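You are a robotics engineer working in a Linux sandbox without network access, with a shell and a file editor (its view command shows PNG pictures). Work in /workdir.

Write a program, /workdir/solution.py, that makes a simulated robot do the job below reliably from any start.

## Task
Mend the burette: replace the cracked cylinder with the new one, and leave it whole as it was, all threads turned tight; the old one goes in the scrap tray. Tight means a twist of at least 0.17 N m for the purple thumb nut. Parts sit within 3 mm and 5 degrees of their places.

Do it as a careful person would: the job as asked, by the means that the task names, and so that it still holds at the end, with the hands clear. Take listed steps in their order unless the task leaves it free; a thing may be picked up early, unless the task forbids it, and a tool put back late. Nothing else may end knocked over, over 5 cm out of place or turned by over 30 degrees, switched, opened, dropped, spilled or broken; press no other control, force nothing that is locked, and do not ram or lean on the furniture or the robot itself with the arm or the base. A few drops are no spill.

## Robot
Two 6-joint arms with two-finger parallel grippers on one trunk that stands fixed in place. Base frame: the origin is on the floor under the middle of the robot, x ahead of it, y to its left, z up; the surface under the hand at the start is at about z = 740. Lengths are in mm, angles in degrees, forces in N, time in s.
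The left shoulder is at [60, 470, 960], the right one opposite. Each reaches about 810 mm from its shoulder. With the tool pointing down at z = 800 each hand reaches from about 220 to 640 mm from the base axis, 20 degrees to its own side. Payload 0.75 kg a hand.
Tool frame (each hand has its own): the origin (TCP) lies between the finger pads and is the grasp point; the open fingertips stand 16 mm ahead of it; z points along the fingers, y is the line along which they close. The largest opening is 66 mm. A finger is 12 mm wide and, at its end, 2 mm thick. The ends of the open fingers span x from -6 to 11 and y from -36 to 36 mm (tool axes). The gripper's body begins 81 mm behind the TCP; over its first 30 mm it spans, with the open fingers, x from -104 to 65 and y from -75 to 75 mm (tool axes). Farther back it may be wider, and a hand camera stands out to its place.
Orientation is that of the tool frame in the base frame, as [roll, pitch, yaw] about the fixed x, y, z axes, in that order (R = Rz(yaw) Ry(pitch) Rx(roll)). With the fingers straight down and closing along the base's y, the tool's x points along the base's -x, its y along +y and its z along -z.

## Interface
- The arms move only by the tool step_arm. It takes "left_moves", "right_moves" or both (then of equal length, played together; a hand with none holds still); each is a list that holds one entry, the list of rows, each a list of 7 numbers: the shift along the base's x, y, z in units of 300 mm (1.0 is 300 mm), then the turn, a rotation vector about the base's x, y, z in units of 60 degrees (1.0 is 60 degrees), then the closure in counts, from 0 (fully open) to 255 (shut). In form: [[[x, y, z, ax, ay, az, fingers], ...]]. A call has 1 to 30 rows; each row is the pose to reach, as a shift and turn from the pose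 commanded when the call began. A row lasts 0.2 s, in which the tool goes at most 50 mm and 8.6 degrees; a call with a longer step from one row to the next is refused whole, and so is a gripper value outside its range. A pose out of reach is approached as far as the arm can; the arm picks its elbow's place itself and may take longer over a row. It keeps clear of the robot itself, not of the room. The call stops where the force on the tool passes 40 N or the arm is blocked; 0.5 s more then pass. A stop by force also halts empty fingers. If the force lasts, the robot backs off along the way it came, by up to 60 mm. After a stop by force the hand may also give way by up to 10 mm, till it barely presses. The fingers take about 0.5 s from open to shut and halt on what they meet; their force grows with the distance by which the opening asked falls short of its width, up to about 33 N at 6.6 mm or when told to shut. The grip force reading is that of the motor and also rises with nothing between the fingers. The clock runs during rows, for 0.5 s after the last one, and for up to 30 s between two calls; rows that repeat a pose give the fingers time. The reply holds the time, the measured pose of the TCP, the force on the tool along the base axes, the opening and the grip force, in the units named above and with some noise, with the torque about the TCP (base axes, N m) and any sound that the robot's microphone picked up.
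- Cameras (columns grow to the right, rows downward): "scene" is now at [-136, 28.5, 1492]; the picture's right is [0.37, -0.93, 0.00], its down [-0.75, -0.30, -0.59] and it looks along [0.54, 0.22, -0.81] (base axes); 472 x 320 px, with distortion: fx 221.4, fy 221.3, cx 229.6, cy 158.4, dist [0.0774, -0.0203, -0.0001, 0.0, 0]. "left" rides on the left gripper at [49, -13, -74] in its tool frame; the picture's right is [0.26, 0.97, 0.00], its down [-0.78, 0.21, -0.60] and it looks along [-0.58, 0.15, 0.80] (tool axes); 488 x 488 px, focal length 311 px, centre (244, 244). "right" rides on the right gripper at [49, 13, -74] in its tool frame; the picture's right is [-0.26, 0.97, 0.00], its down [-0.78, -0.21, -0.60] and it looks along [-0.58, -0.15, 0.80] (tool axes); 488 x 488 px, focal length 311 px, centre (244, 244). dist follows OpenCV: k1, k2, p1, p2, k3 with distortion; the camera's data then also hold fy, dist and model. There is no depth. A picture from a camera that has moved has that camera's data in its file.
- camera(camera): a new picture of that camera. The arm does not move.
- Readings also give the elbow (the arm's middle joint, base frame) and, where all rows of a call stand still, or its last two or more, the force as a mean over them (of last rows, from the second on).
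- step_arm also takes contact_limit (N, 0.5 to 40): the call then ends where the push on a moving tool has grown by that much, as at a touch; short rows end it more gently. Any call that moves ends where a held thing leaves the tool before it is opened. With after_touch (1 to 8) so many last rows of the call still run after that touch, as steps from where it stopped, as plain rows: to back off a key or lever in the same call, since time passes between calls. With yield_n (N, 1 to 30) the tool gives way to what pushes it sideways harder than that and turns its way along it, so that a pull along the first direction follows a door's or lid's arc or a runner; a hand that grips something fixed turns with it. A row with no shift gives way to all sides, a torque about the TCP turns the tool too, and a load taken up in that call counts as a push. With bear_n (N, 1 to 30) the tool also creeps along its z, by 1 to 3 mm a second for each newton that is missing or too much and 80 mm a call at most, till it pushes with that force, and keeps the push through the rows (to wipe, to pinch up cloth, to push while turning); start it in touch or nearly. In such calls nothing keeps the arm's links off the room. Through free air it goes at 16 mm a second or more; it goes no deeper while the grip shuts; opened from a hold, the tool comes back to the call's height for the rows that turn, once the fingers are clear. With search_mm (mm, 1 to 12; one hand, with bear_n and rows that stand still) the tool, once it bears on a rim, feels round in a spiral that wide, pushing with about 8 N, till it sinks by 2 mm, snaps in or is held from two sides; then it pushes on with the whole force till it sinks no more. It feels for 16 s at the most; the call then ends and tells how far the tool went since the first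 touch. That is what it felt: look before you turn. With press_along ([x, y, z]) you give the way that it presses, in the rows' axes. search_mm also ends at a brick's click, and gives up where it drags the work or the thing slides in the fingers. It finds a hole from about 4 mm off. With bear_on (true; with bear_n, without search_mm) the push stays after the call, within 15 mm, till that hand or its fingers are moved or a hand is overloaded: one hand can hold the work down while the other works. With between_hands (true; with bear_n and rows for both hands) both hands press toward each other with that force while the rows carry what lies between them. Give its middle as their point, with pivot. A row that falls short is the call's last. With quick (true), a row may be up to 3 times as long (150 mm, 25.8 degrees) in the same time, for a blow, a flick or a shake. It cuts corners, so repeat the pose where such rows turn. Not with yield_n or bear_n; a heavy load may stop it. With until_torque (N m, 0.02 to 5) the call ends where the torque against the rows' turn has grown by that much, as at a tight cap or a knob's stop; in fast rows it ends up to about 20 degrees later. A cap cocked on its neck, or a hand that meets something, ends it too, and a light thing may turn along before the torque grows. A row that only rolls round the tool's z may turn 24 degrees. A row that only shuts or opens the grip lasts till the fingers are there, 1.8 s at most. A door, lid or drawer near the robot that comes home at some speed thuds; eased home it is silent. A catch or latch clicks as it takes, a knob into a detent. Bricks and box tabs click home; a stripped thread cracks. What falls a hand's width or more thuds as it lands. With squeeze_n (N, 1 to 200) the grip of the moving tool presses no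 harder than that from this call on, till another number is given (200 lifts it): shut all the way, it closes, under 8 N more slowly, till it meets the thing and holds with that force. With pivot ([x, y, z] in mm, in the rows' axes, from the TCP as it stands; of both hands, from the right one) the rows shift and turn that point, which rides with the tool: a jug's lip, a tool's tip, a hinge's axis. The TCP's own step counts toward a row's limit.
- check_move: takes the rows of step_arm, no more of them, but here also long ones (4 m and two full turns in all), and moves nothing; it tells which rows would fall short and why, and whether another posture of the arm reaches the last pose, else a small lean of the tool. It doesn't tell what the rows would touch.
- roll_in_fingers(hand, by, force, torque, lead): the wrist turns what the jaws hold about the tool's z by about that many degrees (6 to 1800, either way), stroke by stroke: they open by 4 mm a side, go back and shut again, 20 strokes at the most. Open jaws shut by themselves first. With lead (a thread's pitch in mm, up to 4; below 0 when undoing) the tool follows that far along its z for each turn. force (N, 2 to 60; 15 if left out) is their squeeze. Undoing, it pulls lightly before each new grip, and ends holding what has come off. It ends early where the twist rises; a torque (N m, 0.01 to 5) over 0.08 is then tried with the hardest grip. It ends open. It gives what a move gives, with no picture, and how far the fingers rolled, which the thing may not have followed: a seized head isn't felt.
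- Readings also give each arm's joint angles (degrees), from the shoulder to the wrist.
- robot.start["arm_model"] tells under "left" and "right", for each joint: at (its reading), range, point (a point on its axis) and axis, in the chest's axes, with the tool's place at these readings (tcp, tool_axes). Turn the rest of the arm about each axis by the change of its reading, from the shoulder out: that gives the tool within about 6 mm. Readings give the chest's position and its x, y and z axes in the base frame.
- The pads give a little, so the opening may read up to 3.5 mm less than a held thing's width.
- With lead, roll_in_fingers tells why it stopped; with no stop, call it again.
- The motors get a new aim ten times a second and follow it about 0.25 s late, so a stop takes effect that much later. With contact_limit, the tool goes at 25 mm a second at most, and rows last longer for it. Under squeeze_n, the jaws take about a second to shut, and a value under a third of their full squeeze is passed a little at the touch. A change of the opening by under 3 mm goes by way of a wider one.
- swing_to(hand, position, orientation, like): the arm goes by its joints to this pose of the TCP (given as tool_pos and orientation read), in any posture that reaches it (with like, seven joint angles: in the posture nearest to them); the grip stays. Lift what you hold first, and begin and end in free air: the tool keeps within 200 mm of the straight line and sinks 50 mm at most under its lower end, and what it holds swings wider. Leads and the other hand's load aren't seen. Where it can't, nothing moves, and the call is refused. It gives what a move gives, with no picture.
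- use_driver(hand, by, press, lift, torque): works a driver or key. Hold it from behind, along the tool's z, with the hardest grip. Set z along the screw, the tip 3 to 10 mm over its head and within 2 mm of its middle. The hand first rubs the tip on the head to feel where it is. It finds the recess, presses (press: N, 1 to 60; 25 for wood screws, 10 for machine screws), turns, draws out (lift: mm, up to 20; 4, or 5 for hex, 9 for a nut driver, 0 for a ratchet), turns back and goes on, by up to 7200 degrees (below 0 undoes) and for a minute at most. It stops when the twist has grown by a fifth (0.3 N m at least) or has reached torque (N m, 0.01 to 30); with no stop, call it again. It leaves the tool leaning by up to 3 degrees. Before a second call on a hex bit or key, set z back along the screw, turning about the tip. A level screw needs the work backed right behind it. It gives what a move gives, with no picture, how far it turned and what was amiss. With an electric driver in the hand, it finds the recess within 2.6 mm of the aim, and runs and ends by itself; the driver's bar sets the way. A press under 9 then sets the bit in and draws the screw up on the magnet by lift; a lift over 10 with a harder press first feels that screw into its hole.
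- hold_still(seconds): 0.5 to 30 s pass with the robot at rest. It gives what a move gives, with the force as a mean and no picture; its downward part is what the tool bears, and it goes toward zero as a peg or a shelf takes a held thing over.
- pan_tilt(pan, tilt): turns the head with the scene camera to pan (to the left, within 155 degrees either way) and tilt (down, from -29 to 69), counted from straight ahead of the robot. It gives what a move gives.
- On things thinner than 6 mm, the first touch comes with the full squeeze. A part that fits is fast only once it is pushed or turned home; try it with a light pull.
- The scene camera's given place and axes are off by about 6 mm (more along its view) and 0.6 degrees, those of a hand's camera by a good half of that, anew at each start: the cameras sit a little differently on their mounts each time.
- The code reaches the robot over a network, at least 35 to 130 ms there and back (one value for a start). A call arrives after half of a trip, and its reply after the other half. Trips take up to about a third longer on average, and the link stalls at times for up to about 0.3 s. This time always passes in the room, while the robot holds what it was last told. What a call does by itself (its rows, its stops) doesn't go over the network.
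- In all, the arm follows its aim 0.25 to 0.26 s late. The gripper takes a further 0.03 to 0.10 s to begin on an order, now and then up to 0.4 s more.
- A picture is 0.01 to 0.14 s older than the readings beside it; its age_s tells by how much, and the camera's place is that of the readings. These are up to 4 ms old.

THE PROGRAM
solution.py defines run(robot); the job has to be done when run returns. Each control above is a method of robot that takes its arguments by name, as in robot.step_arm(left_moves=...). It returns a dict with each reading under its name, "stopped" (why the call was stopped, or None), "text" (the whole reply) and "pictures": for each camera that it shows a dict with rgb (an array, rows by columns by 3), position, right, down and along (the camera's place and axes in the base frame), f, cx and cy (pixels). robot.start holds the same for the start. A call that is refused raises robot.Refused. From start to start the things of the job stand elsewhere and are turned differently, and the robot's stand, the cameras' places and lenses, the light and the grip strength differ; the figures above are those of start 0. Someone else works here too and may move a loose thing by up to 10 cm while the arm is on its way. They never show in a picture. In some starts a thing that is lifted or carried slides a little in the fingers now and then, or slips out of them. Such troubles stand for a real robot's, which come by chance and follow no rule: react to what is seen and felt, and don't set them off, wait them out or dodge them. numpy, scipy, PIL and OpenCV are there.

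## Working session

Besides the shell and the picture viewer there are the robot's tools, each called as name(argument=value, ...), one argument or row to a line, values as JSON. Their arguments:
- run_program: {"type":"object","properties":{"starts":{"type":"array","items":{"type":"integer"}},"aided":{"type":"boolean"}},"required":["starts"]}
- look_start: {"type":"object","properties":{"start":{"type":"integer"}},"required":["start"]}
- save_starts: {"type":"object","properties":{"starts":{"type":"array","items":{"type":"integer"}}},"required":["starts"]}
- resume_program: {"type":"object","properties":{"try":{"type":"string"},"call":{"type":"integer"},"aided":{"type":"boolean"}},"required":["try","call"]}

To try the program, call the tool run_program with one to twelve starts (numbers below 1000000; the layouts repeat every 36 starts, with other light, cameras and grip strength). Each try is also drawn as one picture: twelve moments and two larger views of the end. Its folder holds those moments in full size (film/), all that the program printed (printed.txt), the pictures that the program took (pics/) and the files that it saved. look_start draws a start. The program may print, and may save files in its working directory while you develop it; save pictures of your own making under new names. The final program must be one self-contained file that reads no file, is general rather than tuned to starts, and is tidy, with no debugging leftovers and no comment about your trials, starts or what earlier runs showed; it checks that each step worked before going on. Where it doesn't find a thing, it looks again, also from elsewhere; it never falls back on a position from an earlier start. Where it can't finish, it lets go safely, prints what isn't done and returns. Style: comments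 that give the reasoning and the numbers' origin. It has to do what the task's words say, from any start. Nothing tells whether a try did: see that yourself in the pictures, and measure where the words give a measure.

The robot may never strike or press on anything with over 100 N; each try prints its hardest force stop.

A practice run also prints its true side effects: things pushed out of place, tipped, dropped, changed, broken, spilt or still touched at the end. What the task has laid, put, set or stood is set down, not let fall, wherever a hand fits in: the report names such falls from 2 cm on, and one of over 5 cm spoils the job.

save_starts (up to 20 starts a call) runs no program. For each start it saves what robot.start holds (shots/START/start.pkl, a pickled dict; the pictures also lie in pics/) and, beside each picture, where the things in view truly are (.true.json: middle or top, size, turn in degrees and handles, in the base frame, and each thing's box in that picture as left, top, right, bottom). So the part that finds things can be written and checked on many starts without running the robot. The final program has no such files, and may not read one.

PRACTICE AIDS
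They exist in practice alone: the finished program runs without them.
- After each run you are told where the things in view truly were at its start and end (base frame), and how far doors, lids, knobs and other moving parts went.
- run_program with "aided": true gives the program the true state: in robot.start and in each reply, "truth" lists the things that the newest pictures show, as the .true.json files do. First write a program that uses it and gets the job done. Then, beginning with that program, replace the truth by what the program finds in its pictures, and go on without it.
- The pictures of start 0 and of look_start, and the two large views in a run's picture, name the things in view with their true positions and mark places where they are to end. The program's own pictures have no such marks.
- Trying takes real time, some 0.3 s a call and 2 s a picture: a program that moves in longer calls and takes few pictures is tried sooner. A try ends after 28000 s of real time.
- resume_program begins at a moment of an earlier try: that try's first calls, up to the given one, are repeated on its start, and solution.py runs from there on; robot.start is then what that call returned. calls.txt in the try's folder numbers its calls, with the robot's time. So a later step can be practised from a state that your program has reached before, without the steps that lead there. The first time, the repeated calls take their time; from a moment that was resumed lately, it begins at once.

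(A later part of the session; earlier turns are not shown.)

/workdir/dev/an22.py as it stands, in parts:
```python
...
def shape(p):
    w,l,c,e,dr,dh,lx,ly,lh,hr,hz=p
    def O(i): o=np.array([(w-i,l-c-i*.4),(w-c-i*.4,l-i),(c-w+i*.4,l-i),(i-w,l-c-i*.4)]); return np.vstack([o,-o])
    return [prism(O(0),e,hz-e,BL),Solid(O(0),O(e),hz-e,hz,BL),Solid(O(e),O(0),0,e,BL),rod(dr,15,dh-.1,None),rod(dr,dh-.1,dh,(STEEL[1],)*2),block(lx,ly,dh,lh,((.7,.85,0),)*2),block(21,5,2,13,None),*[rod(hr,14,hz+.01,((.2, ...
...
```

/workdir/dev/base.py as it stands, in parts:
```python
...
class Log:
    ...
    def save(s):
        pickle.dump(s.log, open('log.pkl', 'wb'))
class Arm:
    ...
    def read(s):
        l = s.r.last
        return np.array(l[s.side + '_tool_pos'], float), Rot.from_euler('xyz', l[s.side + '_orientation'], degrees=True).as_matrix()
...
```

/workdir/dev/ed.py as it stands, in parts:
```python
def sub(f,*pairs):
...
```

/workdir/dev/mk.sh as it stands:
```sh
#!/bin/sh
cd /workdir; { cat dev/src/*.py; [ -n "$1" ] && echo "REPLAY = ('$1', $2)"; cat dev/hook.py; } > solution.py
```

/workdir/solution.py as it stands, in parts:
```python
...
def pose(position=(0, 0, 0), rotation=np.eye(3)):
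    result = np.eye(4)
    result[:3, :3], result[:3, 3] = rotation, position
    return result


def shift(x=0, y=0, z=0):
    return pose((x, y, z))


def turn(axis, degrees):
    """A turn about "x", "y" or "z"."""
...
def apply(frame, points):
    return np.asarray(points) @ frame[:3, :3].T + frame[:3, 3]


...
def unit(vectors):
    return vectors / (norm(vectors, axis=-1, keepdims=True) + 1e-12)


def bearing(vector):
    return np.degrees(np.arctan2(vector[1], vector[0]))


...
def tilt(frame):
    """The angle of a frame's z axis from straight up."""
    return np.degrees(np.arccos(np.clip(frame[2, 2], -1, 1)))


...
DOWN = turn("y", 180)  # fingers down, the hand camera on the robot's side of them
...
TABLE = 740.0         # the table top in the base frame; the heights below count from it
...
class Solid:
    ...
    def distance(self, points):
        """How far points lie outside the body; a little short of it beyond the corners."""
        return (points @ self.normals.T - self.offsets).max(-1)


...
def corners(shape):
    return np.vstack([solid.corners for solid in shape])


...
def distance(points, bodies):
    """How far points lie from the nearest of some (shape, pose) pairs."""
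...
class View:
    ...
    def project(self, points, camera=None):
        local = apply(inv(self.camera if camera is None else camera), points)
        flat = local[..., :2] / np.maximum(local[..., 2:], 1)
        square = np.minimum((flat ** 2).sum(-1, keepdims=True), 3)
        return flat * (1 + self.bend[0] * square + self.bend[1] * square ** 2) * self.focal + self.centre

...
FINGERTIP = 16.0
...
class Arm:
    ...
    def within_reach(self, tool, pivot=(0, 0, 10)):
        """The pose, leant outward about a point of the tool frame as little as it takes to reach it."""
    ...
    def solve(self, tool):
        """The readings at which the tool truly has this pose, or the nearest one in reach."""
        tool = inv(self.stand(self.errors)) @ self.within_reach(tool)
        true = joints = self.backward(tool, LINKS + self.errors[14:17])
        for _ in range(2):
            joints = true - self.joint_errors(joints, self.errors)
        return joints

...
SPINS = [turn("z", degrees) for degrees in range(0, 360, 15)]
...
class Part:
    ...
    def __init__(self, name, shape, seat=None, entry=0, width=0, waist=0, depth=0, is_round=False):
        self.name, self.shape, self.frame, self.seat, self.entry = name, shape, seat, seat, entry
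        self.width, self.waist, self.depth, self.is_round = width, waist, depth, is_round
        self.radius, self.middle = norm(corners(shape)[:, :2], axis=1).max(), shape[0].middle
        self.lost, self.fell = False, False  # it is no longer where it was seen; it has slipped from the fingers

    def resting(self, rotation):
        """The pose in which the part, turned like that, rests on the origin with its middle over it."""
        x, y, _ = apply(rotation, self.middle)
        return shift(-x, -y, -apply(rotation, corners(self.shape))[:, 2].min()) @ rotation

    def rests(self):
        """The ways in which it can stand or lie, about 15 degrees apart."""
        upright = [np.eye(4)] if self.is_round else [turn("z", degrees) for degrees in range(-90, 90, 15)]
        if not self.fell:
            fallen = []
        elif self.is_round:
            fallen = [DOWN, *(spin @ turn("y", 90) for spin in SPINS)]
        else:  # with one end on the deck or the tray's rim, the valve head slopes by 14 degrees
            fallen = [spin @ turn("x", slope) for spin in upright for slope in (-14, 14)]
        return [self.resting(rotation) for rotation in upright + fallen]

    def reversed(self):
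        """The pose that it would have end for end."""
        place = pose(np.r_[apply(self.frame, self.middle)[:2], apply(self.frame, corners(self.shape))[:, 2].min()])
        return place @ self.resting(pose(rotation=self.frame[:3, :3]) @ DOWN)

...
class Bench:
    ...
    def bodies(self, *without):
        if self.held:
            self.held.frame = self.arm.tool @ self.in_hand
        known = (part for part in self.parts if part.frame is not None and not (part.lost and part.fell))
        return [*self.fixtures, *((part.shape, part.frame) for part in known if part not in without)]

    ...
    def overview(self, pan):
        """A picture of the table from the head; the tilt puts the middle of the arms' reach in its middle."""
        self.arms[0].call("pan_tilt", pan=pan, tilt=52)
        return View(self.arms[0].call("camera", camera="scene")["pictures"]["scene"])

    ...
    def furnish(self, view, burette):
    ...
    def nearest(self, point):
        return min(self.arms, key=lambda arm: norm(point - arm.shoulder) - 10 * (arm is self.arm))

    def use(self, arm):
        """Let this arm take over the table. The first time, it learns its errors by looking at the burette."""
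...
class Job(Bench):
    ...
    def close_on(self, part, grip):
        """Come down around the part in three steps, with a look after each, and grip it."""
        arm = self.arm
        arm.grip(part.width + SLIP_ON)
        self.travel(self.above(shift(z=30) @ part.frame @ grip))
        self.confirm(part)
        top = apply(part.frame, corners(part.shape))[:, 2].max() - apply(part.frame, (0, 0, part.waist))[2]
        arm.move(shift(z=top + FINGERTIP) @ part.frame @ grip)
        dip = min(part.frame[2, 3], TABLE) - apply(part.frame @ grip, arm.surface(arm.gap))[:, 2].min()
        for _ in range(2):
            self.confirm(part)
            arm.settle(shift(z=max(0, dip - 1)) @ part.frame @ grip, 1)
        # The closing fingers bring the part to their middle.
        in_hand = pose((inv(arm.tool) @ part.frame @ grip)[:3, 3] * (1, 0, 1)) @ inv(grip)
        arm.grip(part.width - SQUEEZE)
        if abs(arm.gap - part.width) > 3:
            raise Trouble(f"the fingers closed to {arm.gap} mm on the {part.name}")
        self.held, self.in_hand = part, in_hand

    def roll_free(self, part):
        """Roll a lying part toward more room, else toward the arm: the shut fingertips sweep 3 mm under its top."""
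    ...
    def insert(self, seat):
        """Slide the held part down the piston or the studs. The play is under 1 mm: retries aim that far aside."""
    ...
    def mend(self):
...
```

View /tmp/m.png

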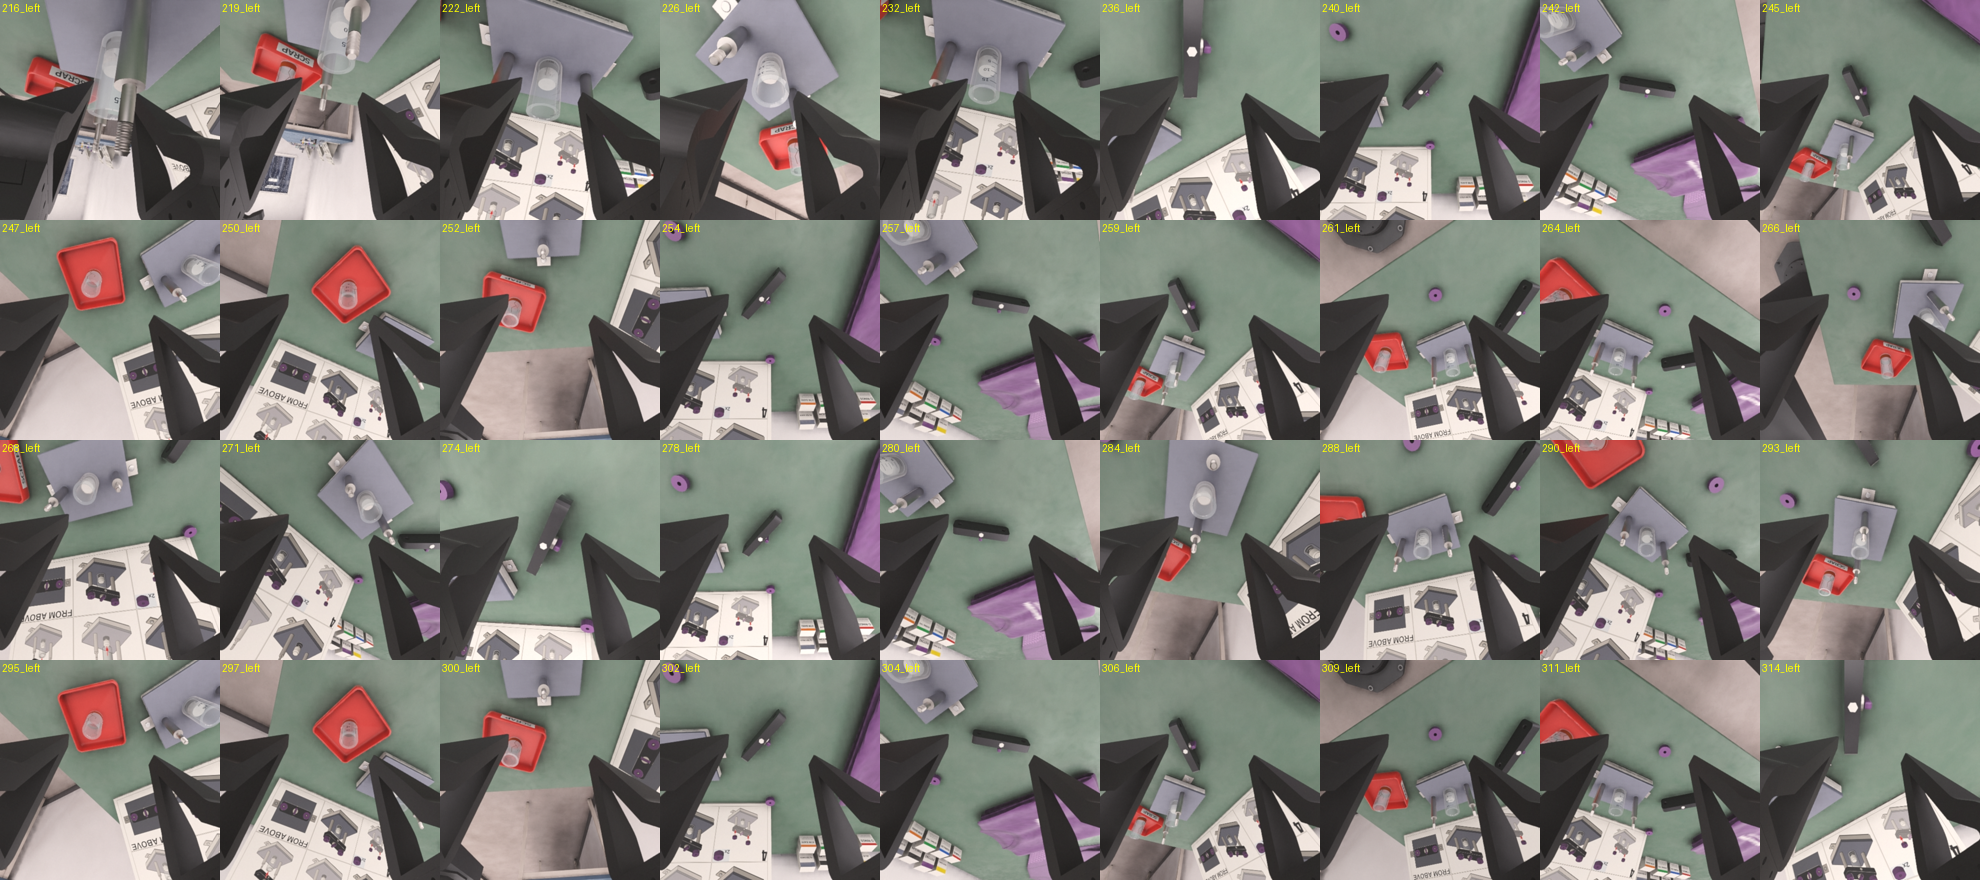

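```bash
cd /workdir; cp -r dev/src dev/src_041; cp solution.py dev/solution_041.py; cat dev/ed.py; cat dev/drop.py; grep -n 'def roll_free' -A26 dev/src/60_job.py; grep -n 'def confirm' -A18 dev/src/60_job.py; grep -n 'def measure' -A26 dev/src/50_bench.py; cat dev/lg.sh dev/ev.sh; for r in runs/0{34,39}_*; do grep -h -i 'Giving up\|Going on' $r/printed.txt | sed "s|^|$r |"; done
```

```text
def sub(f,*pairs):
    import glob
    f=glob.glob(f'/workdir/dev/src/{f}*')[0]; s=open(f).read()
    for a,b in zip(pairs[::2],pairs[1::2]):
        if isinstance(a,tuple):
            i=s.index(a[0]); j=s.index(a[1],i+1) if a[1] else len(s); s=s[:i]+b+s[j:]
        else:
            assert s.count(a)==1,(s.count(a),a); s=s.replace(a,b)
    open(f,'w').write(s)

# ---- forced drops
_put, _call = Job.put, Arm.call
def put(self, place):
    if 'rng' not in _S:
        _S['rng'] = np.random.default_rng(int(abs(sum(_S['start']['left_tool_pos']) + sum(_S['start']['left_wrist_force'])) * 10) + SEED); _S['dropped'] = set()
    key = (self.held.name, self.held.fitted(place))
    if key not in _S['dropped'] and not self.held.fell:
        _S['dropped'].add(key)
        if _S['rng'].random() < CHANCE(*key): _S['drop'] = int(_S['rng'].integers(6, 13))
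    return _put(self, place)
_send = Arm.send
def send(self, steps):
    if 'drop' in _S:
        poses, last = [], self.backward(self.aim)
        for aim, g in steps: poses += self.split(last, aim); last = aim
        k = min(_S.pop('drop'), len(poses) - 2); js = [self.backward(p) for p in poses]
        note('FORCED DROP', k, len(poses))
        return _send(self, [*((j, g) for j in js[:k]), (js[k], g + 9), *[(js[k + 1], g + 9)] * 2, *[(js[k + 1], g)] * 2]) or 'held thing left the tool'
    return _send(self, steps)
Job.put, Arm.send = put, send
Job.tighten = lambda self, nut: True
170:    def roll_free(self, part):
171-        """Roll a lying part toward more room, else toward the arm: the shut fingertips sweep 3 mm under its top."""
172-        middle = apply(part.frame, part.middle)
173-        self.use(self.nearest(middle))
174-        arm = self.arm
175-        ways = np.outer((1, -1), unit(np.cross(part.frame[:3, 2], (0, 0, 1)))) * (part.radius + 2)
176-        rooms = np.minimum(distance(middle + ways, self.bodies(part)), 45)
177-        way = ways[np.argmax(rooms - norm(middle + ways - arm.shoulder, axis=1) / 20)]
178-        hands = (turn("z", bearing(side)) @ DOWN for side in ways)
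179-        hand = min(hands, key=lambda hand: abs(arm.solve(pose(middle) @ hand)[5]))
180-
181-        def sweep(side):
182-            tips = pose(apply(part.frame, part.middle) + side * way + (0, 0, part.radius - 3))
183-            return arm.within_reach(tips @ hand @ shift(z=-FINGERTIP), (0, 0, FINGERTIP))
184-
185-        if all(distance(apply(sweep(side), arm.surface(0)), self.bodies(part)).min() > 0 for side in (-1, 1)):
186-            self.travel(self.above(sweep(0)))
187-            self.confirm(part)
188-            arm.grip(0)
189-            arm.settle(shift(z=10) @ sweep(-1), 1.5)
190-            arm.settle(sweep(-1), 1)
191-            arm.move(sweep(1), speed=3, free=False)
192-
193-    def lift_off(self):
194-        """Lift the held part off the piston or the studs. If it is seen to stay on, it is put back for a new grip."""
195-        part, arm = self.held, self.arm
196-        seat = pose(part.seat[:3, 3], (arm.tool @ self.in_hand)[:3, :3])
136:    def confirm(self, part):
137-        """Look at the part that the hand is about to take: someone may have moved it."""
138-        view = self.look()
139-        in_sight = view.sees(view.project(apply(part.frame, corners(part.shape)))).mean()
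140-        outline = view.outline([(part.shape, part.frame)], self.bodies(part))[0]
141-        if in_sight < 0.5 or view.sees(view.project(outline)).sum() < 24:
142-            return  # a leaning hand has it in sight only from lower down
143-        # Only from close by does it show which way up a fallen nut lies.
144-        guesses = [part.frame, part.reversed()] if part.fell and part in self.nuts else [part.frame]
145-        if not (part.fitted(part.frame) and view.anchored or self.measure(view, part, guesses)):
146-            part.lost = not self.spot(view, part)
147-            raise Trouble(f"the {part.name} is not where it was")
148-        if tilt(inv(guesses[0]) @ part.frame) > 30:
149-            raise Trouble(f"the {part.name} does not lie as it seemed to")
150-
151-    def close_on(self, part, grip):
152-        """Come down around the part in three steps, with a look after each, and grip it."""
153-        arm = self.arm
154-        arm.grip(part.width + SLIP_ON)
220:    def measure(self, view, part, guesses, doubt=6, expected=True):
221-        """Fit the part to the picture from poses of which one may be good to `doubt` mm. Tells whether it is there."""
222-        fits = []
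223-        for frame in guesses:
224-            middle = pose(apply(frame, part.middle))
225-            reach = np.clip(2.5 * doubt * view.focal / norm((middle - view.camera)[:3, 3]), 10, 45)
226-            # The height takes up the arm's error. What fell may be cocked.
227-            cocking = 5 if part.fell and frame[2, 2] > 0.7 and (part is self.head or frame[2, 3] > TABLE + 20) else 0.01
228-            turning = 0.01 if part.is_round and abs(frame[2, 2]) > 0.7 else doubt
229-            play = spread(doubt, doubt, 2, cocking, cocking, turning)
230-            six, _, share, count = view.fit([(part.shape, frame)], middle, play, self.bodies(part), reach)
231-            note("measure", part.name, "pic", view.number, six, "share %.2f" % share, count, to_six(inv(self.burette) @ middle @ from_six(six) @ inv(middle) @ frame), truth(part.name))  #D
232-            # Where the part is not expected it takes more: a sliver of outline could be anything's. Of a long
233-            # outline less will do: from close by, a dark part's shadow blots out a whole side.
234-            enough = 16 if expected else np.clip(0.5 * len(view.outline([(part.shape, frame)])[0]), 16, 40)
235-            if share > (0.6 if expected else 0.7) - 0.15 * (count > 100) and count >= enough and abs(six[2]) < 6:
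236-                # Against a guess speak the points that were missed, and having to lift the part off what it
237-                # rests on; a later one must be better by a tenth.
238-                worth = count * share ** 3 * (0.9 if fits else 1) - six[2] ** 2
239-                fits.append((worth, middle @ from_six(six) @ inv(middle) @ frame))
240-        if fits:
241-            part.frame, part.lost = max(fits, key=lambda fit: fit[0])[1], False
242-        return bool(fits)
243-
244-    def candidates(self, view, part):
245-        """Poses in which the part may be showing: on the table, and after a fall also in the tray or on the burette."""
246-        supports = [grid(range(220, 750, 4), range(-450, 550, 4), [TABLE])]
#!/bin/bash
# lg.sh run from to [exclude]
awk -v a=$2 -v b=$3 '$1>=a && $1<=b' /workdir/runs/$1/dbg.txt | grep -v "${4:-locate}" | sed -E 's/np.float64//g; s/array//g; s/  +/ /g; s/\[ /[/g; s/ \]/]/g; s/\(the readings.*//; s/\.0\b//g; s/ sd \[.*//; s/(follow.* err \[[^]]*\]) \[[^]]*\]/\1/; s/(\.[0-9])[0-9]( |\])/\1\2/g' | cut -c1-${5:-190}
#!/bin/bash
# ev.sh run [pattern]
cd /workdir; for d in $(ls -dv runs/$1*); do echo "== ${d#runs/} $(tail -1 $d/dbg.txt)"; grep "${2:-REPLY\|TROUBLE\|CRASH}" $d/dbg.txt | sed -E 's/np.float64//g; s/array//g; s/  +/ /g; s/\(the readings.*//; s/\.0\b//g' | cut -c1-${3:-170} | uniq -f2; done
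runs/034_start12 Going on with the rest: many tries have not helped.
runs/034_start2 Going on with the rest: no grip on the cracked cylinder is free and in reach.
runs/034_start2 Giving up: the valve head is not where it was.
runs/034_start23 Going on with the rest: no grip on the cracked cylinder is free and in reach.
runs/034_start33 Giving up: the valve head is not where it was.
runs/034_start7 Giving up: no grip on the valve head is free and in reach.
runs/039_start0 Giving up: the right thumb nut is nowhere to be seen.
runs/039_start1 Going on with the rest: the left thumb nut is nowhere to be seen.
runs/039_start24 Giving up: the new cylinder is not where it was.
runs/039_start3 Going on with the rest: the left thumb nut does not lie as it seemed to.
```

```bash
cd /workdir; grep -n 'corners(part.shape)\|corners(self.shape)\|corners(shape)' dev/src/*.py; python3 - <<'E'
exec(open('dev/ed.py').read())
sub('50',
'''        self.radius, self.middle = norm(corners(shape)[:, :2], axis=1).max(), shape[0].middle
''',
'''        self.corners = corners([solid for solid in shape if solid.colours])
        self.radius, self.middle = norm(self.corners[:, :2], axis=1).max(), shape[0].middle
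''',
'-apply(rotation, corners(self.shape))[:, 2].min()', '-apply(rotation, self.corners)[:, 2].min()',
'apply(self.frame, corners(self.shape))', 'apply(self.frame, self.corners)',
('        if not self.fell:\n            fallen = []','        return [self.resting(rotation) for rotation in upright'),
'''        fallen = [spin @ turn("y", 90) for spin in SPINS]
        if self.is_round:
            fallen.insert(0, DOWN)
        else:  # with one end on the deck or the tray's rim, the valve head slopes by 14 degrees
            fallen += [spin @ turn("x", slope) for spin in upright for slope in (-14, 14)]
''',
'for rotation in upright + fallen]','for rotation in (upright + fallen if self.fell else upright)]',
)
sub('60',
'view.project(apply(part.frame, corners(part.shape)))','view.project(apply(part.frame, part.corners))',
'top = apply(part.frame, corners(part.shape))','top = apply(part.frame, part.corners)',
'''        # Only from close by does it show which way up a fallen nut lies.
        guesses = [part.frame, part.reversed()] if part.fell and part in self.nuts else [part.frame]
''',
'''        # Only from close by does it show which way up a fallen nut lies, or on which side the valve head.
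        either_way = part.fell and (part in self.nuts or part is self.head and tilt(part.frame) > 45)
        guesses = [part.frame, part.reversed()] if either_way else [part.frame]
''',
('    def roll_free(self, part):','        if all(distance(apply(sweep(side)'),
'''    def roll_free(self, part):
        """Roll a lying part so that it can be gripped: the shut fingertips sweep 3 mm under its top."""
        middle = apply(part.frame, part.middle)
        self.use(self.nearest(middle))
        arm, reach, touch = self.arm, part.width / 2 + 2, np.array([0, 0, part.width / 2 - 3])
        if part.is_round:  # toward more room, else toward the arm
            ways = np.outer((1, -1), unit(np.cross(part.frame[:3, 2], (0, 0, 1)))) * reach
            rooms = np.minimum(distance(middle + ways, self.bodies(part)), 45)
            way = ways[np.argmax(rooms - norm(middle + ways - arm.shoulder, axis=1) / 20)]
        else:  # onto its underside, with a touch well beside the valve's lever
            way = -reach * part.frame[:3, 2]
            sides = np.outer((25, -25), part.frame[:3, 1])
            touch += sides[np.argmax(distance(middle + sides, self.bodies(part)))]
        hands = (turn("z", bearing(side * way)) @ DOWN for side in (1, -1))
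        hand = min(hands, key=lambda hand: abs(arm.solve(pose(middle) @ hand)[5]))

        def sweep(side):
            tips = pose(apply(part.frame, part.middle) + touch + side * way)
            return arm.within_reach(tips @ hand @ shift(z=-FINGERTIP), (0, 0, FINGERTIP))

''')
E
cat > dev/side.py <<'E'

# ---- harness: carry on from the end of 041_start6014
def _run(robot):
    pics = {}
    for side in ('left', 'right'):
        r = robot.camera(camera=side); pics.update(r['pictures'])
    robot.start = {**robot.start, **r, 'pictures': pics}
    job = Job(robot)
    job.furnish(job.overview(5), shift(500, 170, TABLE))
    job.nuts[1].frame, job.nuts[0].frame = shift(650, 343, TABLE), shift(357, 207, TABLE)
    job.new.frame, job.new.lost = job.new.seat, False
    job.old.frame = shift(435, 17, 744)
    job.head.frame, job.head.lost, job.head.fell = shift(480, 300, 860), True, True
    job.steps = lambda: {"head": (job.bring, job.head, "seat")}
    job.mend()
E
dev/mk.sh; cat dev/side.py >> solution.py; python3 -c "import solution"
```

```text
dev/src/20_shapes.py:87:def corners(shape):
dev/src/30_view.py:90:        pixels = self.project(apply(frame, corners(shape)))
dev/src/50_bench.py:26:        self.radius, self.middle = norm(corners(shape)[:, :2], axis=1).max(), shape[0].middle
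dev/src/50_bench.py:32:        return shift(-x, -y, -apply(rotation, corners(self.shape))[:, 2].min()) @ rotation
dev/src/50_bench.py:47:        place = pose(np.r_[apply(self.frame, self.middle)[:2], apply(self.frame, corners(self.shape))[:, 2].min()])
dev/src/60_job.py:139:        in_sight = view.sees(view.project(apply(part.frame, corners(part.shape)))).mean()
dev/src/60_job.py:157:        top = apply(part.frame, corners(part.shape))[:, 2].max() - apply(part.frame, (0, 0, part.waist))[2]
```

resume_program(
  try="041_start6014",
  call=271,
  aided=true,
)

```text
start 6014: the program ran to its end; ended at 942 s after 57 calls; force stops 0; side effects: none; picture: runs/042_start6014/film.png
truly, at the start (base frame, mm): new cylinder middle [469.0, -81.0, 770.0], turned -156.0 degrees; valve head middle [500.0, 170.0, 841.0], turned -90.0 degrees; purple thumb nut middle [500.0, 214.0, 850.0], turned -90.0 degrees; purple thumb nut middle [500.0, 126.0, 850.0], turned -90.0 degrees; cracked cylinder middle [500.0, 170.0, 798.0], turned -90.0 degrees; scrap top [434.0, 20.0, 744.0], turned 158.0 degrees; scrap tray middle [434.0, 20.0, 754.0], turned 158.0 degrees; burette leaflet middle [752.0, 132.0, 873.0], turned -92.0 degrees
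truly, at the end (base frame, mm): new cylinder middle [500.0, 171.0, 798.0], turned -91.0 degrees; valve head middle [467.0, 265.0, 758.0], turned 17.0 degrees; purple thumb nut middle [650.0, 343.0, 747.0], turned -143.0 degrees; purple thumb nut middle [357.0, 207.0, 747.0], turned 134.0 degrees; cracked cylinder middle [435.0, 17.0, 774.0], turned -66.0 degrees; scrap top [434.0, 20.0, 744.0], turned 159.0 degrees; folded purple works t-shirt middle [507.0, 655.0, 769.0], turned -89.0 degrees; folded purple works t-shirt middle [502.0, 657.0, 749.0], turned -91.0 degrees
Trying again: no grip on the valve head is free and in reach.
Trying again: no grip on the valve head is free and in reach.
Trying again: no grip on the valve head is free and in reach.
Giving up: no grip on the valve head is free and in reach.
Not done: head.
```

```bash
cd /workdir; dev/lg.sh 042_start6014 0 60 'locate\|follow' 210 | head -60; python3 - <<'E'
from PIL import Image, ImageDraw
import glob
fs=sorted(glob.glob('runs/042_start6014/pics/*.png'))
pick=fs[-10:]
W=Image.new('RGB',(5*300,2*300))
for k,f in enumerate(pick):
    im=Image.open(f).resize((300,300)); ImageDraw.Draw(im).text((2,2),f[-12:-4],fill=(255,255,0))
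    W.paste(im,(k%5*300,k//5*300))
W.save('/tmp/m.png')
E
```

```text
4 806s leaflet 145 -30 -2 0.7
4 806s search 3 [(0.58, ([424., 22., 740.])), (0.58, ([424., 22., 740.])), (0.58, ([424., 22., 740.]))]
4 806s scrap tray [424. 22. 740. 0. 0. -15.]
4 806s search 3 [(0.27, ([436. , 18. , 740.0])), (0.22, ([532. , -126. , 740.0])), (0.21, ([520. , -126. , 740.0]))]
4 806s new cylinder [436. 18. 740.0 0. 0. 0.]
9 814s mount left [-1.1 0.0 -9.3 0.0 0.1 0.1] 0.9 [53.3 -15.2 -79.7]
16 825s measure valve head pic 9 [2. -1.8 0.3 1.5 0.2 -1.6] share 0.0 3 [1.9 -1.6 88.3 1.5 0.2 -1.6] [([464, 338, 758], -43, 90)]
16 825s measure valve head pic 9 [6.4 -2.4 0.8 2.7 1.0 -2.5] share 0.3 8 [6.3 -2.0 97.6 2.7 1.0 -2.5] [([464, 338, 758], -43, 90)]
16 825s measure valve head pic 9 [1.4 -0.0 0.1 0.7 0.1 -1.1] share 0.2 5 [1.4 0.0 105.8 0.7 0.1 -1.1] [([464, 338, 758], -43, 90)]
16 825s measure valve head pic 9 [0.4 -5.6 0.4 2.0 1.0 1.7] share 0.3 8 [0.2 -5.3 114.9 2.0 1.0 1.7] [([464, 338, 758], -43, 90)]
16 825s search 9 [(0.51, ([458.7, 328.7, 758.])), (0.5, ([454.7, 328.7, 758.])), (0.49, ([469.3, 339.3, 758.]))]
16 825s search 9 []
16 825s search 9 [(-0.28, ([538. , 164.5, 785.])), (-0.29, ([538. , 179.5, 785.])), (-0.29, ([539.94, 164.76, 785.]))]
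16 825s measure valve head pic 9 [-3.3 -0.1 -1.0 -0. 0. 2.1] share 0.9 97 [-44.4 158.3 16.9 -36.8 84.4 36.8] [([464, 338, 758], -43, 90)]
16 825s measure valve head pic 9 [0.6 -0.1 -1.0 -0. 0. 2.1] share 0.9 98 [-44.5 158.3 16.9 -36.8 84.4 36.8] [([464, 338, 758], -43, 90)]
16 825s measure valve head pic 9 [-3.2 -0.3 -0.9 -0. 0. 2.1] share 0.7 83 [-34.1 169.1 17.0 99.4 43.3 -99.4] [([464, 338, 758], -43, 90)]
16 825s measure valve head pic 9 [0.7 -0.3 -0.8 -0. 0. 2.1] share 0.6 81 [-34.1 169.1 17.1 99.4 43.3 -99.4] [([464, 338, 758], -43, 90)]
16 825s measure valve head pic 9 [-12.7 -5.7 -0.4 -0. -0. -3.9] share 0.2 27 [-48.9 152.0 17.6 -43.7 82.0 43.7] [([464, 338, 758], -43, 90)]
16 825s measure valve head pic 9 [-13.4 -5.6 -0.5 -0. -0. -3.2] share 0.2 25 [-41.3 164.6 17.4 92.9 50.2 -92.9] [([464, 338, 758], -43, 90)]
16 825s route valve head [(inf, None, None, ([538.7, 420.])), (inf, None, None, ([343.7, 315.]))]
18 838s measure valve head pic 10 [-0.6 0.2 0.9 -0. 0. 0.0] share 0.9 189 [-45.0 158.5 17.9 -36.8 84.4 36.8] [([464, 338, 758], -43, 90)]
18 838s measure valve head pic 10 [-0.6 0.2 0.9 -0. 0. 0.0] share 0.6 168 [-34.8 169.5 17.9 36.8 -84.4 36.8] [([464, 338, 758], -43, 90)]
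23 848s TROUBLE no grip on the valve head is free and in reach
27 855s measure valve head pic 11 [0.0 1.2 -0.0 -0.4 -0.0 -0.2] share 0.0 1 [0.0 1.2 87.9 -0.4 -0.0 -0.2] [([448, 321, 758], -10, 90)]
27 855s measure valve head pic 11 [5.9 0.6 0.8 3.4 0.0 -4.3] share 0.1 3 [5.9 1.0 97.6 3.4 0.0 -4.3] [([448, 321, 758], -10, 90)]
27 855s measure valve head pic 11 [1.4 3.9 0.0 -0.4 -1.0 -1.5] share 0.2 5 [1.5 3.8 105.7 -0.4 -1.0 -1.5] [([448, 321, 758], -10, 90)]
27 855s measure valve head pic 11 [6.1 9.6 0.0 0.0 1.1 -4.1] share 0.4 8 [6. 9.6 114.5 0.0 1.1 -4.1] [([448, 321, 758], -10, 90)]
27 855s search 11 [(0.57, ([453.94, 321.24, 758.])), (0.49, ([442.06, 310.76, 758.])), (0.37, ([452. , 306.5, 758.]))]
27 855s search 11 []
27 855s search 11 [(-0.27, ([544.06, 176.76, 785.])), (-0.28, ([532.25, 192.47, 780.5])), (-0.28, ([544.25, 183.53, 780.5]))]
27 855s measure valve head pic 11 [-3.4 0.6 -2.5 -0. 0. 4.7] share 0.5 84 [-50.0 152.0 15.4 76.7 64.1 -76.7] [([448, 321, 758], -10, 90)]
27 855s measure valve head pic 11 [4.3 -3.2 -2.3 -0. 0. 4.7] share 0.6 102 [-52.9 137.3 15.6 -61.7 73.8 61.7] [([448, 321, 758], -10, 90)]
27 855s measure valve head pic 11 [-3.4 0.7 -2.6 -0. 0. -10.2] share 0.6 83 [-52.7 137.3 15.3 -61.7 73.8 61.7] [([448, 321, 758], -10, 90)]
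27 855s measure valve head pic 11 [-15.2 4.6 -2.9 -0. 0. 4.8] share 0.6 100 [-52.6 137.3 15.0 -61.7 73.8 61.7] [([448, 321, 758], -10, 90)]
27 855s measure valve head pic 11 [0.4 -3.3 -2.4 -0. 0. -10.1] share 0.5 84 [-50.1 152.0 15.5 76.7 64.1 -76.7] [([448, 321, 758], -10, 90)]
27 855s measure valve head pic 11 [-15.2 0.6 -2.8 -0. 0. 4.8] share 0.5 83 [-49.9 152. 15.1 76.7 64.1 -76.7] [([448, 321, 758], -10, 90)]
27 855s route valve head [(inf, None, None, ([538.7, 420.])), (inf, None, None, ([343.7, 315.]))]
29 868s measure valve head pic 12 [-1.0 0.0 1.8 0. -0. 0.1] share 0.8 167 [-54.0 137.4 17.5 -61.7 73.7 61.7] [([448, 321, 758], -10, 90)]
29 868s measure valve head pic 12 [-0.9 -0.0 1.6 0. 0. 0.1] share 0.7 125 [-51.3 152.1 17.3 61.8 -73.7 61.8] [([448, 321, 758], -10, 90)]
34 878s TROUBLE no grip on the valve head is free and in reach
38 885s measure valve head pic 13 [5.9 -7.7 1.1 4.5 1.6 -0.3] share 0.3 8 [5.7 -7.1 89.2 4.5 1.6 -0.3] [([444, 301, 758], 17, 90)]
38 885s measure valve head pic 13 [1.6 -1.6 0.1 0.4 0.4 -0.0] share 0.2 7 [1.6 -1.5 97.0 0.4 0.4 -0.0] [([444, 301, 758], 17, 90)]
38 885s measure valve head pic 13 [1.9 6.4 -0.2 -1.8 -0.1 -0.8] share 0.0 3 [1.9 6.1 105.4 -1.8 -0.1 -0.8] [([444, 301, 758], 17, 90)]
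38 885s measure valve head pic 13 [7.9 0.9 0.9 3.3 1.8 -6.4] share 0.3 7 [7.6 1.4 115.4 3.3 1.8 -6.4] [([444, 301, 758], 17, 90)]
38 885s search 13 [(0.58, ([445.94, 286.76, 758.])), (0.57, ([446.06, 301.24, 758.])), (0.35, ([465.94, 290.76, 758.]))]
38 885s search 13 []
38 885s search 13 [(-0.18, ([528.43, 155.09, 780.5])), (-0.19, ([524.25, 159.53, 780.5])), (-0.21, ([537.75, 158.5 , 785.]))]
38 885s measure valve head pic 13 [2.7 0.8 -1.3 0. 0. 2.1] share 0.8 96 [-51.0 117.6 16.6 -81.7 60.2 81.7] [([444, 301, 758], 17, 90)]
38 885s measure valve head pic 13 [-1. 0.7 -1.6 0. 0. 2.1] share 0.7 74 [-55.2 131.9 16.3 56.4 76.5 -56.4] [([444, 301, 758], 17, 90)]
38 885s measure valve head pic 13 [-16.8 -3.2 -1.8 0. 0. 2.1] share 0.8 94 [-50.6 117.5 16.1 -81.7 60.2 81.7] [([444, 301, 758], 17, 90)]
38 885s measure valve head pic 13 [-16.6 -3.2 -1.9 0. 0. 2.1] share 0.7 74 [-54.9 131.9 16.0 56.4 76.5 -56.4] [([444, 301, 758], 17, 90)]
38 885s measure valve head pic 13 [-1.1 -3.2 -1.4 0. 0. -12.7] share 0.8 93 [-50.9 117.6 16.5 -81.7 60.2 81.7] [([444, 301, 758], 17, 90)]
38 885s measure valve head pic 13 [-4.9 -7.2 -1.6 0. 0. 2.1] share 0.7 74 [-55.1 131.9 16.3 56.4 76.5 -56.4] [([444, 301, 758], 17, 90)]
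38 885s route valve head [(inf, None, None, ([538.7, 420.])), (inf, None, None, ([343.7, 315.]))]
40 898s measure valve head pic 14 [-0.5 0.0 0.3 0. 0. 0.0] share 0.8 185 [-51.5 117.6 16.9 -81.7 60.2 81.7] [([444, 301, 758], 17, 90)]
40 898s measure valve head pic 14 [-0.4 0.0 0.3 0. 0. 0.0] share 0.7 141 [-55.9 132.0 16.9 81.7 -60.2 81.7] [([444, 301, 758], 17, 90)]
44 907s TROUBLE no grip on the valve head is free and in reach
48 913s measure valve head pic 15 [6.0 -9.4 1.5 5.7 0.9 -4.7] share 0.1 4 [5.9 -8.7 89.5 5.7 0.9 -4.7] [([452, 279, 758], 43, 90)]
48 913s measure valve head pic 15 [14.9 -2.2 2.0 -1.5 4.3 2.8] share 0.1 8 [14.3 -2.5 98.9 -1.5 4.3 2.8] [([452, 279, 758], 43, 90)]
48 913s measure valve head pic 15 [5.4 -3.4 1.1 -1.5 2.6 4.1] share 0.2 11 [5.0 -3.6 106.8 -1.5 2.6 4.1] [([452, 279, 758], 43, 90)]
```

View /tmp/m.png

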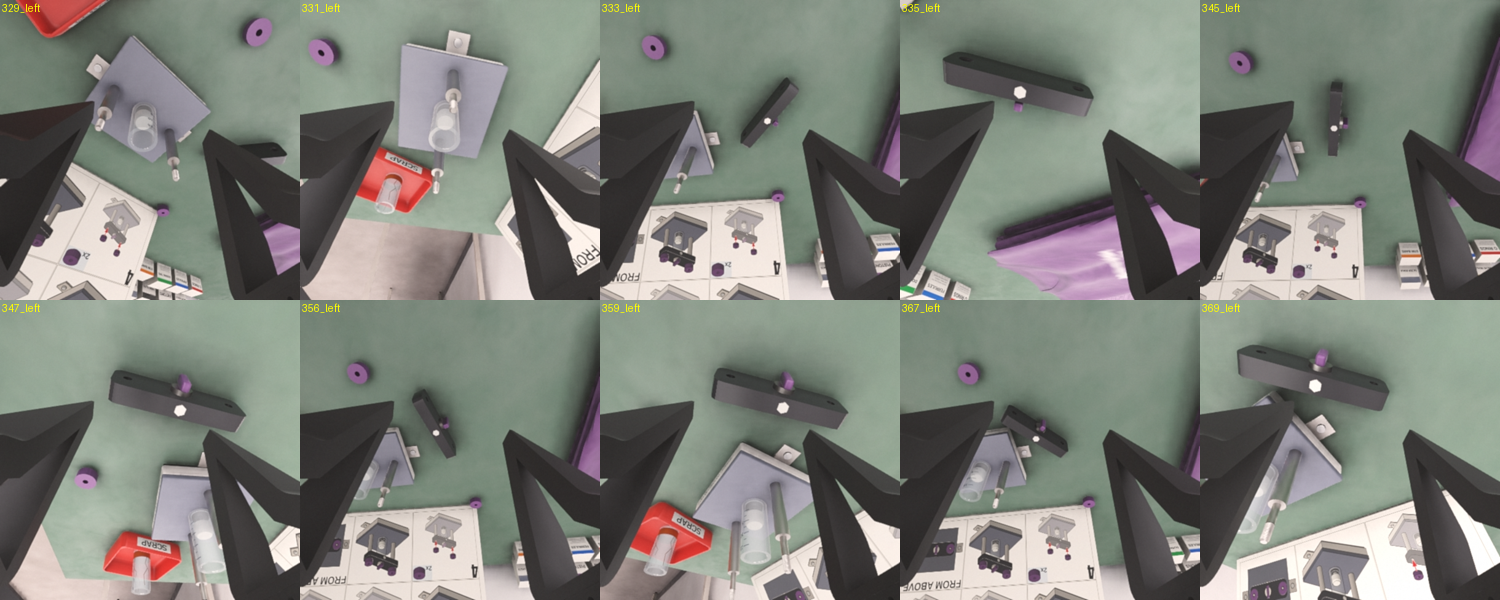

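```bash
cd /workdir; python3 - <<'E'
exec(open('dev/ed.py').read())
sub('60',
('    def roll_free(self, part):','        hands = (turn("z", bearing(side * way))'),
'''    def roll_free(self, part):
        """Roll a lying part so that it can be gripped, by a sweep of the shut fingertips just under its top."""
        middle = apply(part.frame, part.middle)
        self.use(self.nearest(middle))
        arm = self.arm
        if part.is_round:  # toward more room, else toward the arm
            ways = np.outer((1, -1), unit(np.cross(part.frame[:3, 2], (0, 0, 1)))) * (part.radius + 2)
            rooms = np.minimum(distance(middle + ways, self.bodies(part)), 45)
            way = ways[np.argmax(rooms - norm(middle + ways - arm.shoulder, axis=1) / 20)]
            touch = (0, 0, part.radius - 3)
        else:  # onto its underside, touching beside the lever; the tips rise, or their friction would hold it down
            way = (0, 0, 11) - 22 * part.frame[:3, 2]
            sides = np.outer((14, -14), part.frame[:3, 1]) + (0, 0, 11)
            touch = sides[np.argmax(distance(middle + sides, self.bodies(part)))]
''')
E
dev/mk.sh; cat dev/side.py >> solution.py; python3 -c "import solution"
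```

```text
(no output)
```

resume_program(
  try="041_start6014",
  call=271,
  aided=true,
)

```text
start 6014: the program ran to its end; ended at 893 s after 50 calls; force stops 0; side effects: none; picture: runs/043_start6014/film.png
truly, at the start (base frame, mm): new cylinder middle [469.0, -81.0, 770.0], turned -156.0 degrees; valve head middle [500.0, 170.0, 841.0], turned -90.0 degrees; purple thumb nut middle [500.0, 214.0, 850.0], turned -90.0 degrees; purple thumb nut middle [500.0, 126.0, 850.0], turned -90.0 degrees; cracked cylinder middle [500.0, 170.0, 798.0], turned -90.0 degrees; scrap top [434.0, 20.0, 744.0], turned 158.0 degrees; scrap tray middle [434.0, 20.0, 754.0], turned 158.0 degrees; burette leaflet middle [752.0, 132.0, 873.0], turned -92.0 degrees
truly, at the end (base frame, mm): new cylinder middle [500.0, 171.0, 798.0], turned -91.0 degrees; valve head middle [501.0, 170.0, 841.0], turned -90.0 degrees; purple thumb nut middle [650.0, 343.0, 747.0], turned -143.0 degrees; purple thumb nut middle [357.0, 207.0, 747.0], turned 134.0 degrees; cracked cylinder middle [435.0, 17.0, 774.0], turned -66.0 degrees; scrap top [434.0, 20.0, 744.0], turned 159.0 degrees; folded purple works t-shirt middle [507.0, 655.0, 769.0], turned -89.0 degrees; folded purple works t-shirt middle [502.0, 657.0, 749.0], turned -91.0 degrees
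Trying again: no grip on the valve head is free and in reach.
The burette is mended.
```

resume_program(
  try="042_start6014",
  call=297,
  aided=true,
)

```text
start 6014: the program ran to its end; ended at 977 s after 57 calls; force stops 0; side effects: none; picture: runs/044_start6014/film.png
truly, at the start (base frame, mm): new cylinder middle [469.0, -81.0, 770.0], turned -156.0 degrees; valve head middle [500.0, 170.0, 841.0], turned -90.0 degrees; purple thumb nut middle [500.0, 214.0, 850.0], turned -90.0 degrees; purple thumb nut middle [500.0, 126.0, 850.0], turned -90.0 degrees; cracked cylinder middle [500.0, 170.0, 798.0], turned -90.0 degrees; scrap top [434.0, 20.0, 744.0], turned 158.0 degrees; scrap tray middle [434.0, 20.0, 754.0], turned 158.0 degrees; burette leaflet middle [752.0, 132.0, 873.0], turned -92.0 degrees
truly, at the end (base frame, mm): new cylinder middle [500.0, 171.0, 798.0], turned -91.0 degrees; valve head middle [501.0, 170.0, 841.0], turned -90.0 degrees; purple thumb nut middle [650.0, 343.0, 747.0], turned -143.0 degrees; purple thumb nut middle [357.0, 207.0, 747.0], turned 134.0 degrees; cracked cylinder middle [435.0, 17.0, 774.0], turned -66.0 degrees; scrap top [434.0, 20.0, 744.0], turned 159.0 degrees; folded purple works t-shirt middle [507.0, 655.0, 769.0], turned -89.0 degrees; folded purple works t-shirt middle [502.0, 657.0, 749.0], turned -91.0 degrees
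Trying again: no grip on the valve head is free and in reach.
Trying again: no grip on the valve head is free and in reach.
The burette is mended.
```

resume_program(
  try="042_start6014",
  call=318,
  aided=true,
)

```text
start 6014: the program ran to its end; ended at 986 s after 27 calls; force stops 0; side effects: none; picture: runs/045_start6014/film.png
truly, at the start (base frame, mm): new cylinder middle [469.0, -81.0, 770.0], turned -156.0 degrees; valve head middle [500.0, 170.0, 841.0], turned -90.0 degrees; purple thumb nut middle [500.0, 214.0, 850.0], turned -90.0 degrees; purple thumb nut middle [500.0, 126.0, 850.0], turned -90.0 degrees; cracked cylinder middle [500.0, 170.0, 798.0], turned -90.0 degrees; scrap top [434.0, 20.0, 744.0], turned 158.0 degrees; scrap tray middle [434.0, 20.0, 754.0], turned 158.0 degrees; burette leaflet middle [752.0, 132.0, 873.0], turned -92.0 degrees
truly, at the end (base frame, mm): new cylinder middle [500.0, 171.0, 798.0], turned -91.0 degrees; valve head middle [452.0, 279.0, 758.0], turned 43.0 degrees; purple thumb nut middle [650.0, 343.0, 747.0], turned -143.0 degrees; purple thumb nut middle [357.0, 207.0, 747.0], turned 134.0 degrees; cracked cylinder middle [435.0, 17.0, 774.0], turned -66.0 degrees; scrap top [434.0, 20.0, 744.0], turned 159.0 degrees; folded purple works t-shirt middle [507.0, 655.0, 769.0], turned -89.0 degrees; folded purple works t-shirt middle [502.0, 657.0, 749.0], turned -91.0 degrees
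Trying again: no grip on the valve head is free and in reach.
Trying again: no grip on the valve head is free and in reach.
Trying again: no grip on the valve head is free and in reach.
Giving up: no grip on the valve head is free and in reach.
Not done: head.
```

resume_program(
  try="042_start6014",
  call=328,
  aided=true,
)

```text
start 6014: the program ran to its end; ended at 3062 s after 271 calls; force stops 0; side effects: none; picture: runs/046_start6014/film.png
truly, at the start (base frame, mm): new cylinder middle [469.0, -81.0, 770.0], turned -156.0 degrees; valve head middle [500.0, 170.0, 841.0], turned -90.0 degrees; purple thumb nut middle [500.0, 214.0, 850.0], turned -90.0 degrees; purple thumb nut middle [500.0, 126.0, 850.0], turned -90.0 degrees; cracked cylinder middle [500.0, 170.0, 798.0], turned -90.0 degrees; scrap top [434.0, 20.0, 744.0], turned 158.0 degrees; scrap tray middle [434.0, 20.0, 754.0], turned 158.0 degrees; burette leaflet middle [752.0, 132.0, 873.0], turned -92.0 degrees
truly, at the end (base frame, mm): new cylinder middle [500.0, 171.0, 798.0], turned -91.0 degrees; valve head middle [472.0, 254.0, 762.0], turned 0.0 degrees; purple thumb nut middle [650.0, 343.0, 747.0], turned -143.0 degrees; purple thumb nut middle [357.0, 207.0, 747.0], turned 134.0 degrees; cracked cylinder middle [435.0, 17.0, 774.0], turned -66.0 degrees; scrap top [434.0, 20.0, 744.0], turned 159.0 degrees; folded purple works t-shirt middle [507.0, 655.0, 769.0], turned -89.0 degrees; folded purple works t-shirt middle [502.0, 657.0, 749.0], turned -91.0 degrees
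Trying again: no grip on the valve head is free and in reach.
Trying again: no grip on the valve head is free and in reach.
Trying again: no grip on the valve head is free and in reach.
Trying again: the valve head is not where it was.
Trying again: the valve head is not where it was.
Trying again: the valve head is nowhere to be seen.
Trying again: the valve head is nowhere to be seen.
Trying again: the valve head is nowhere to be seen.
Trying again: the valve head is not where it was.
Giving up: the valve head is nowhere to be seen.
Not done: head.
```

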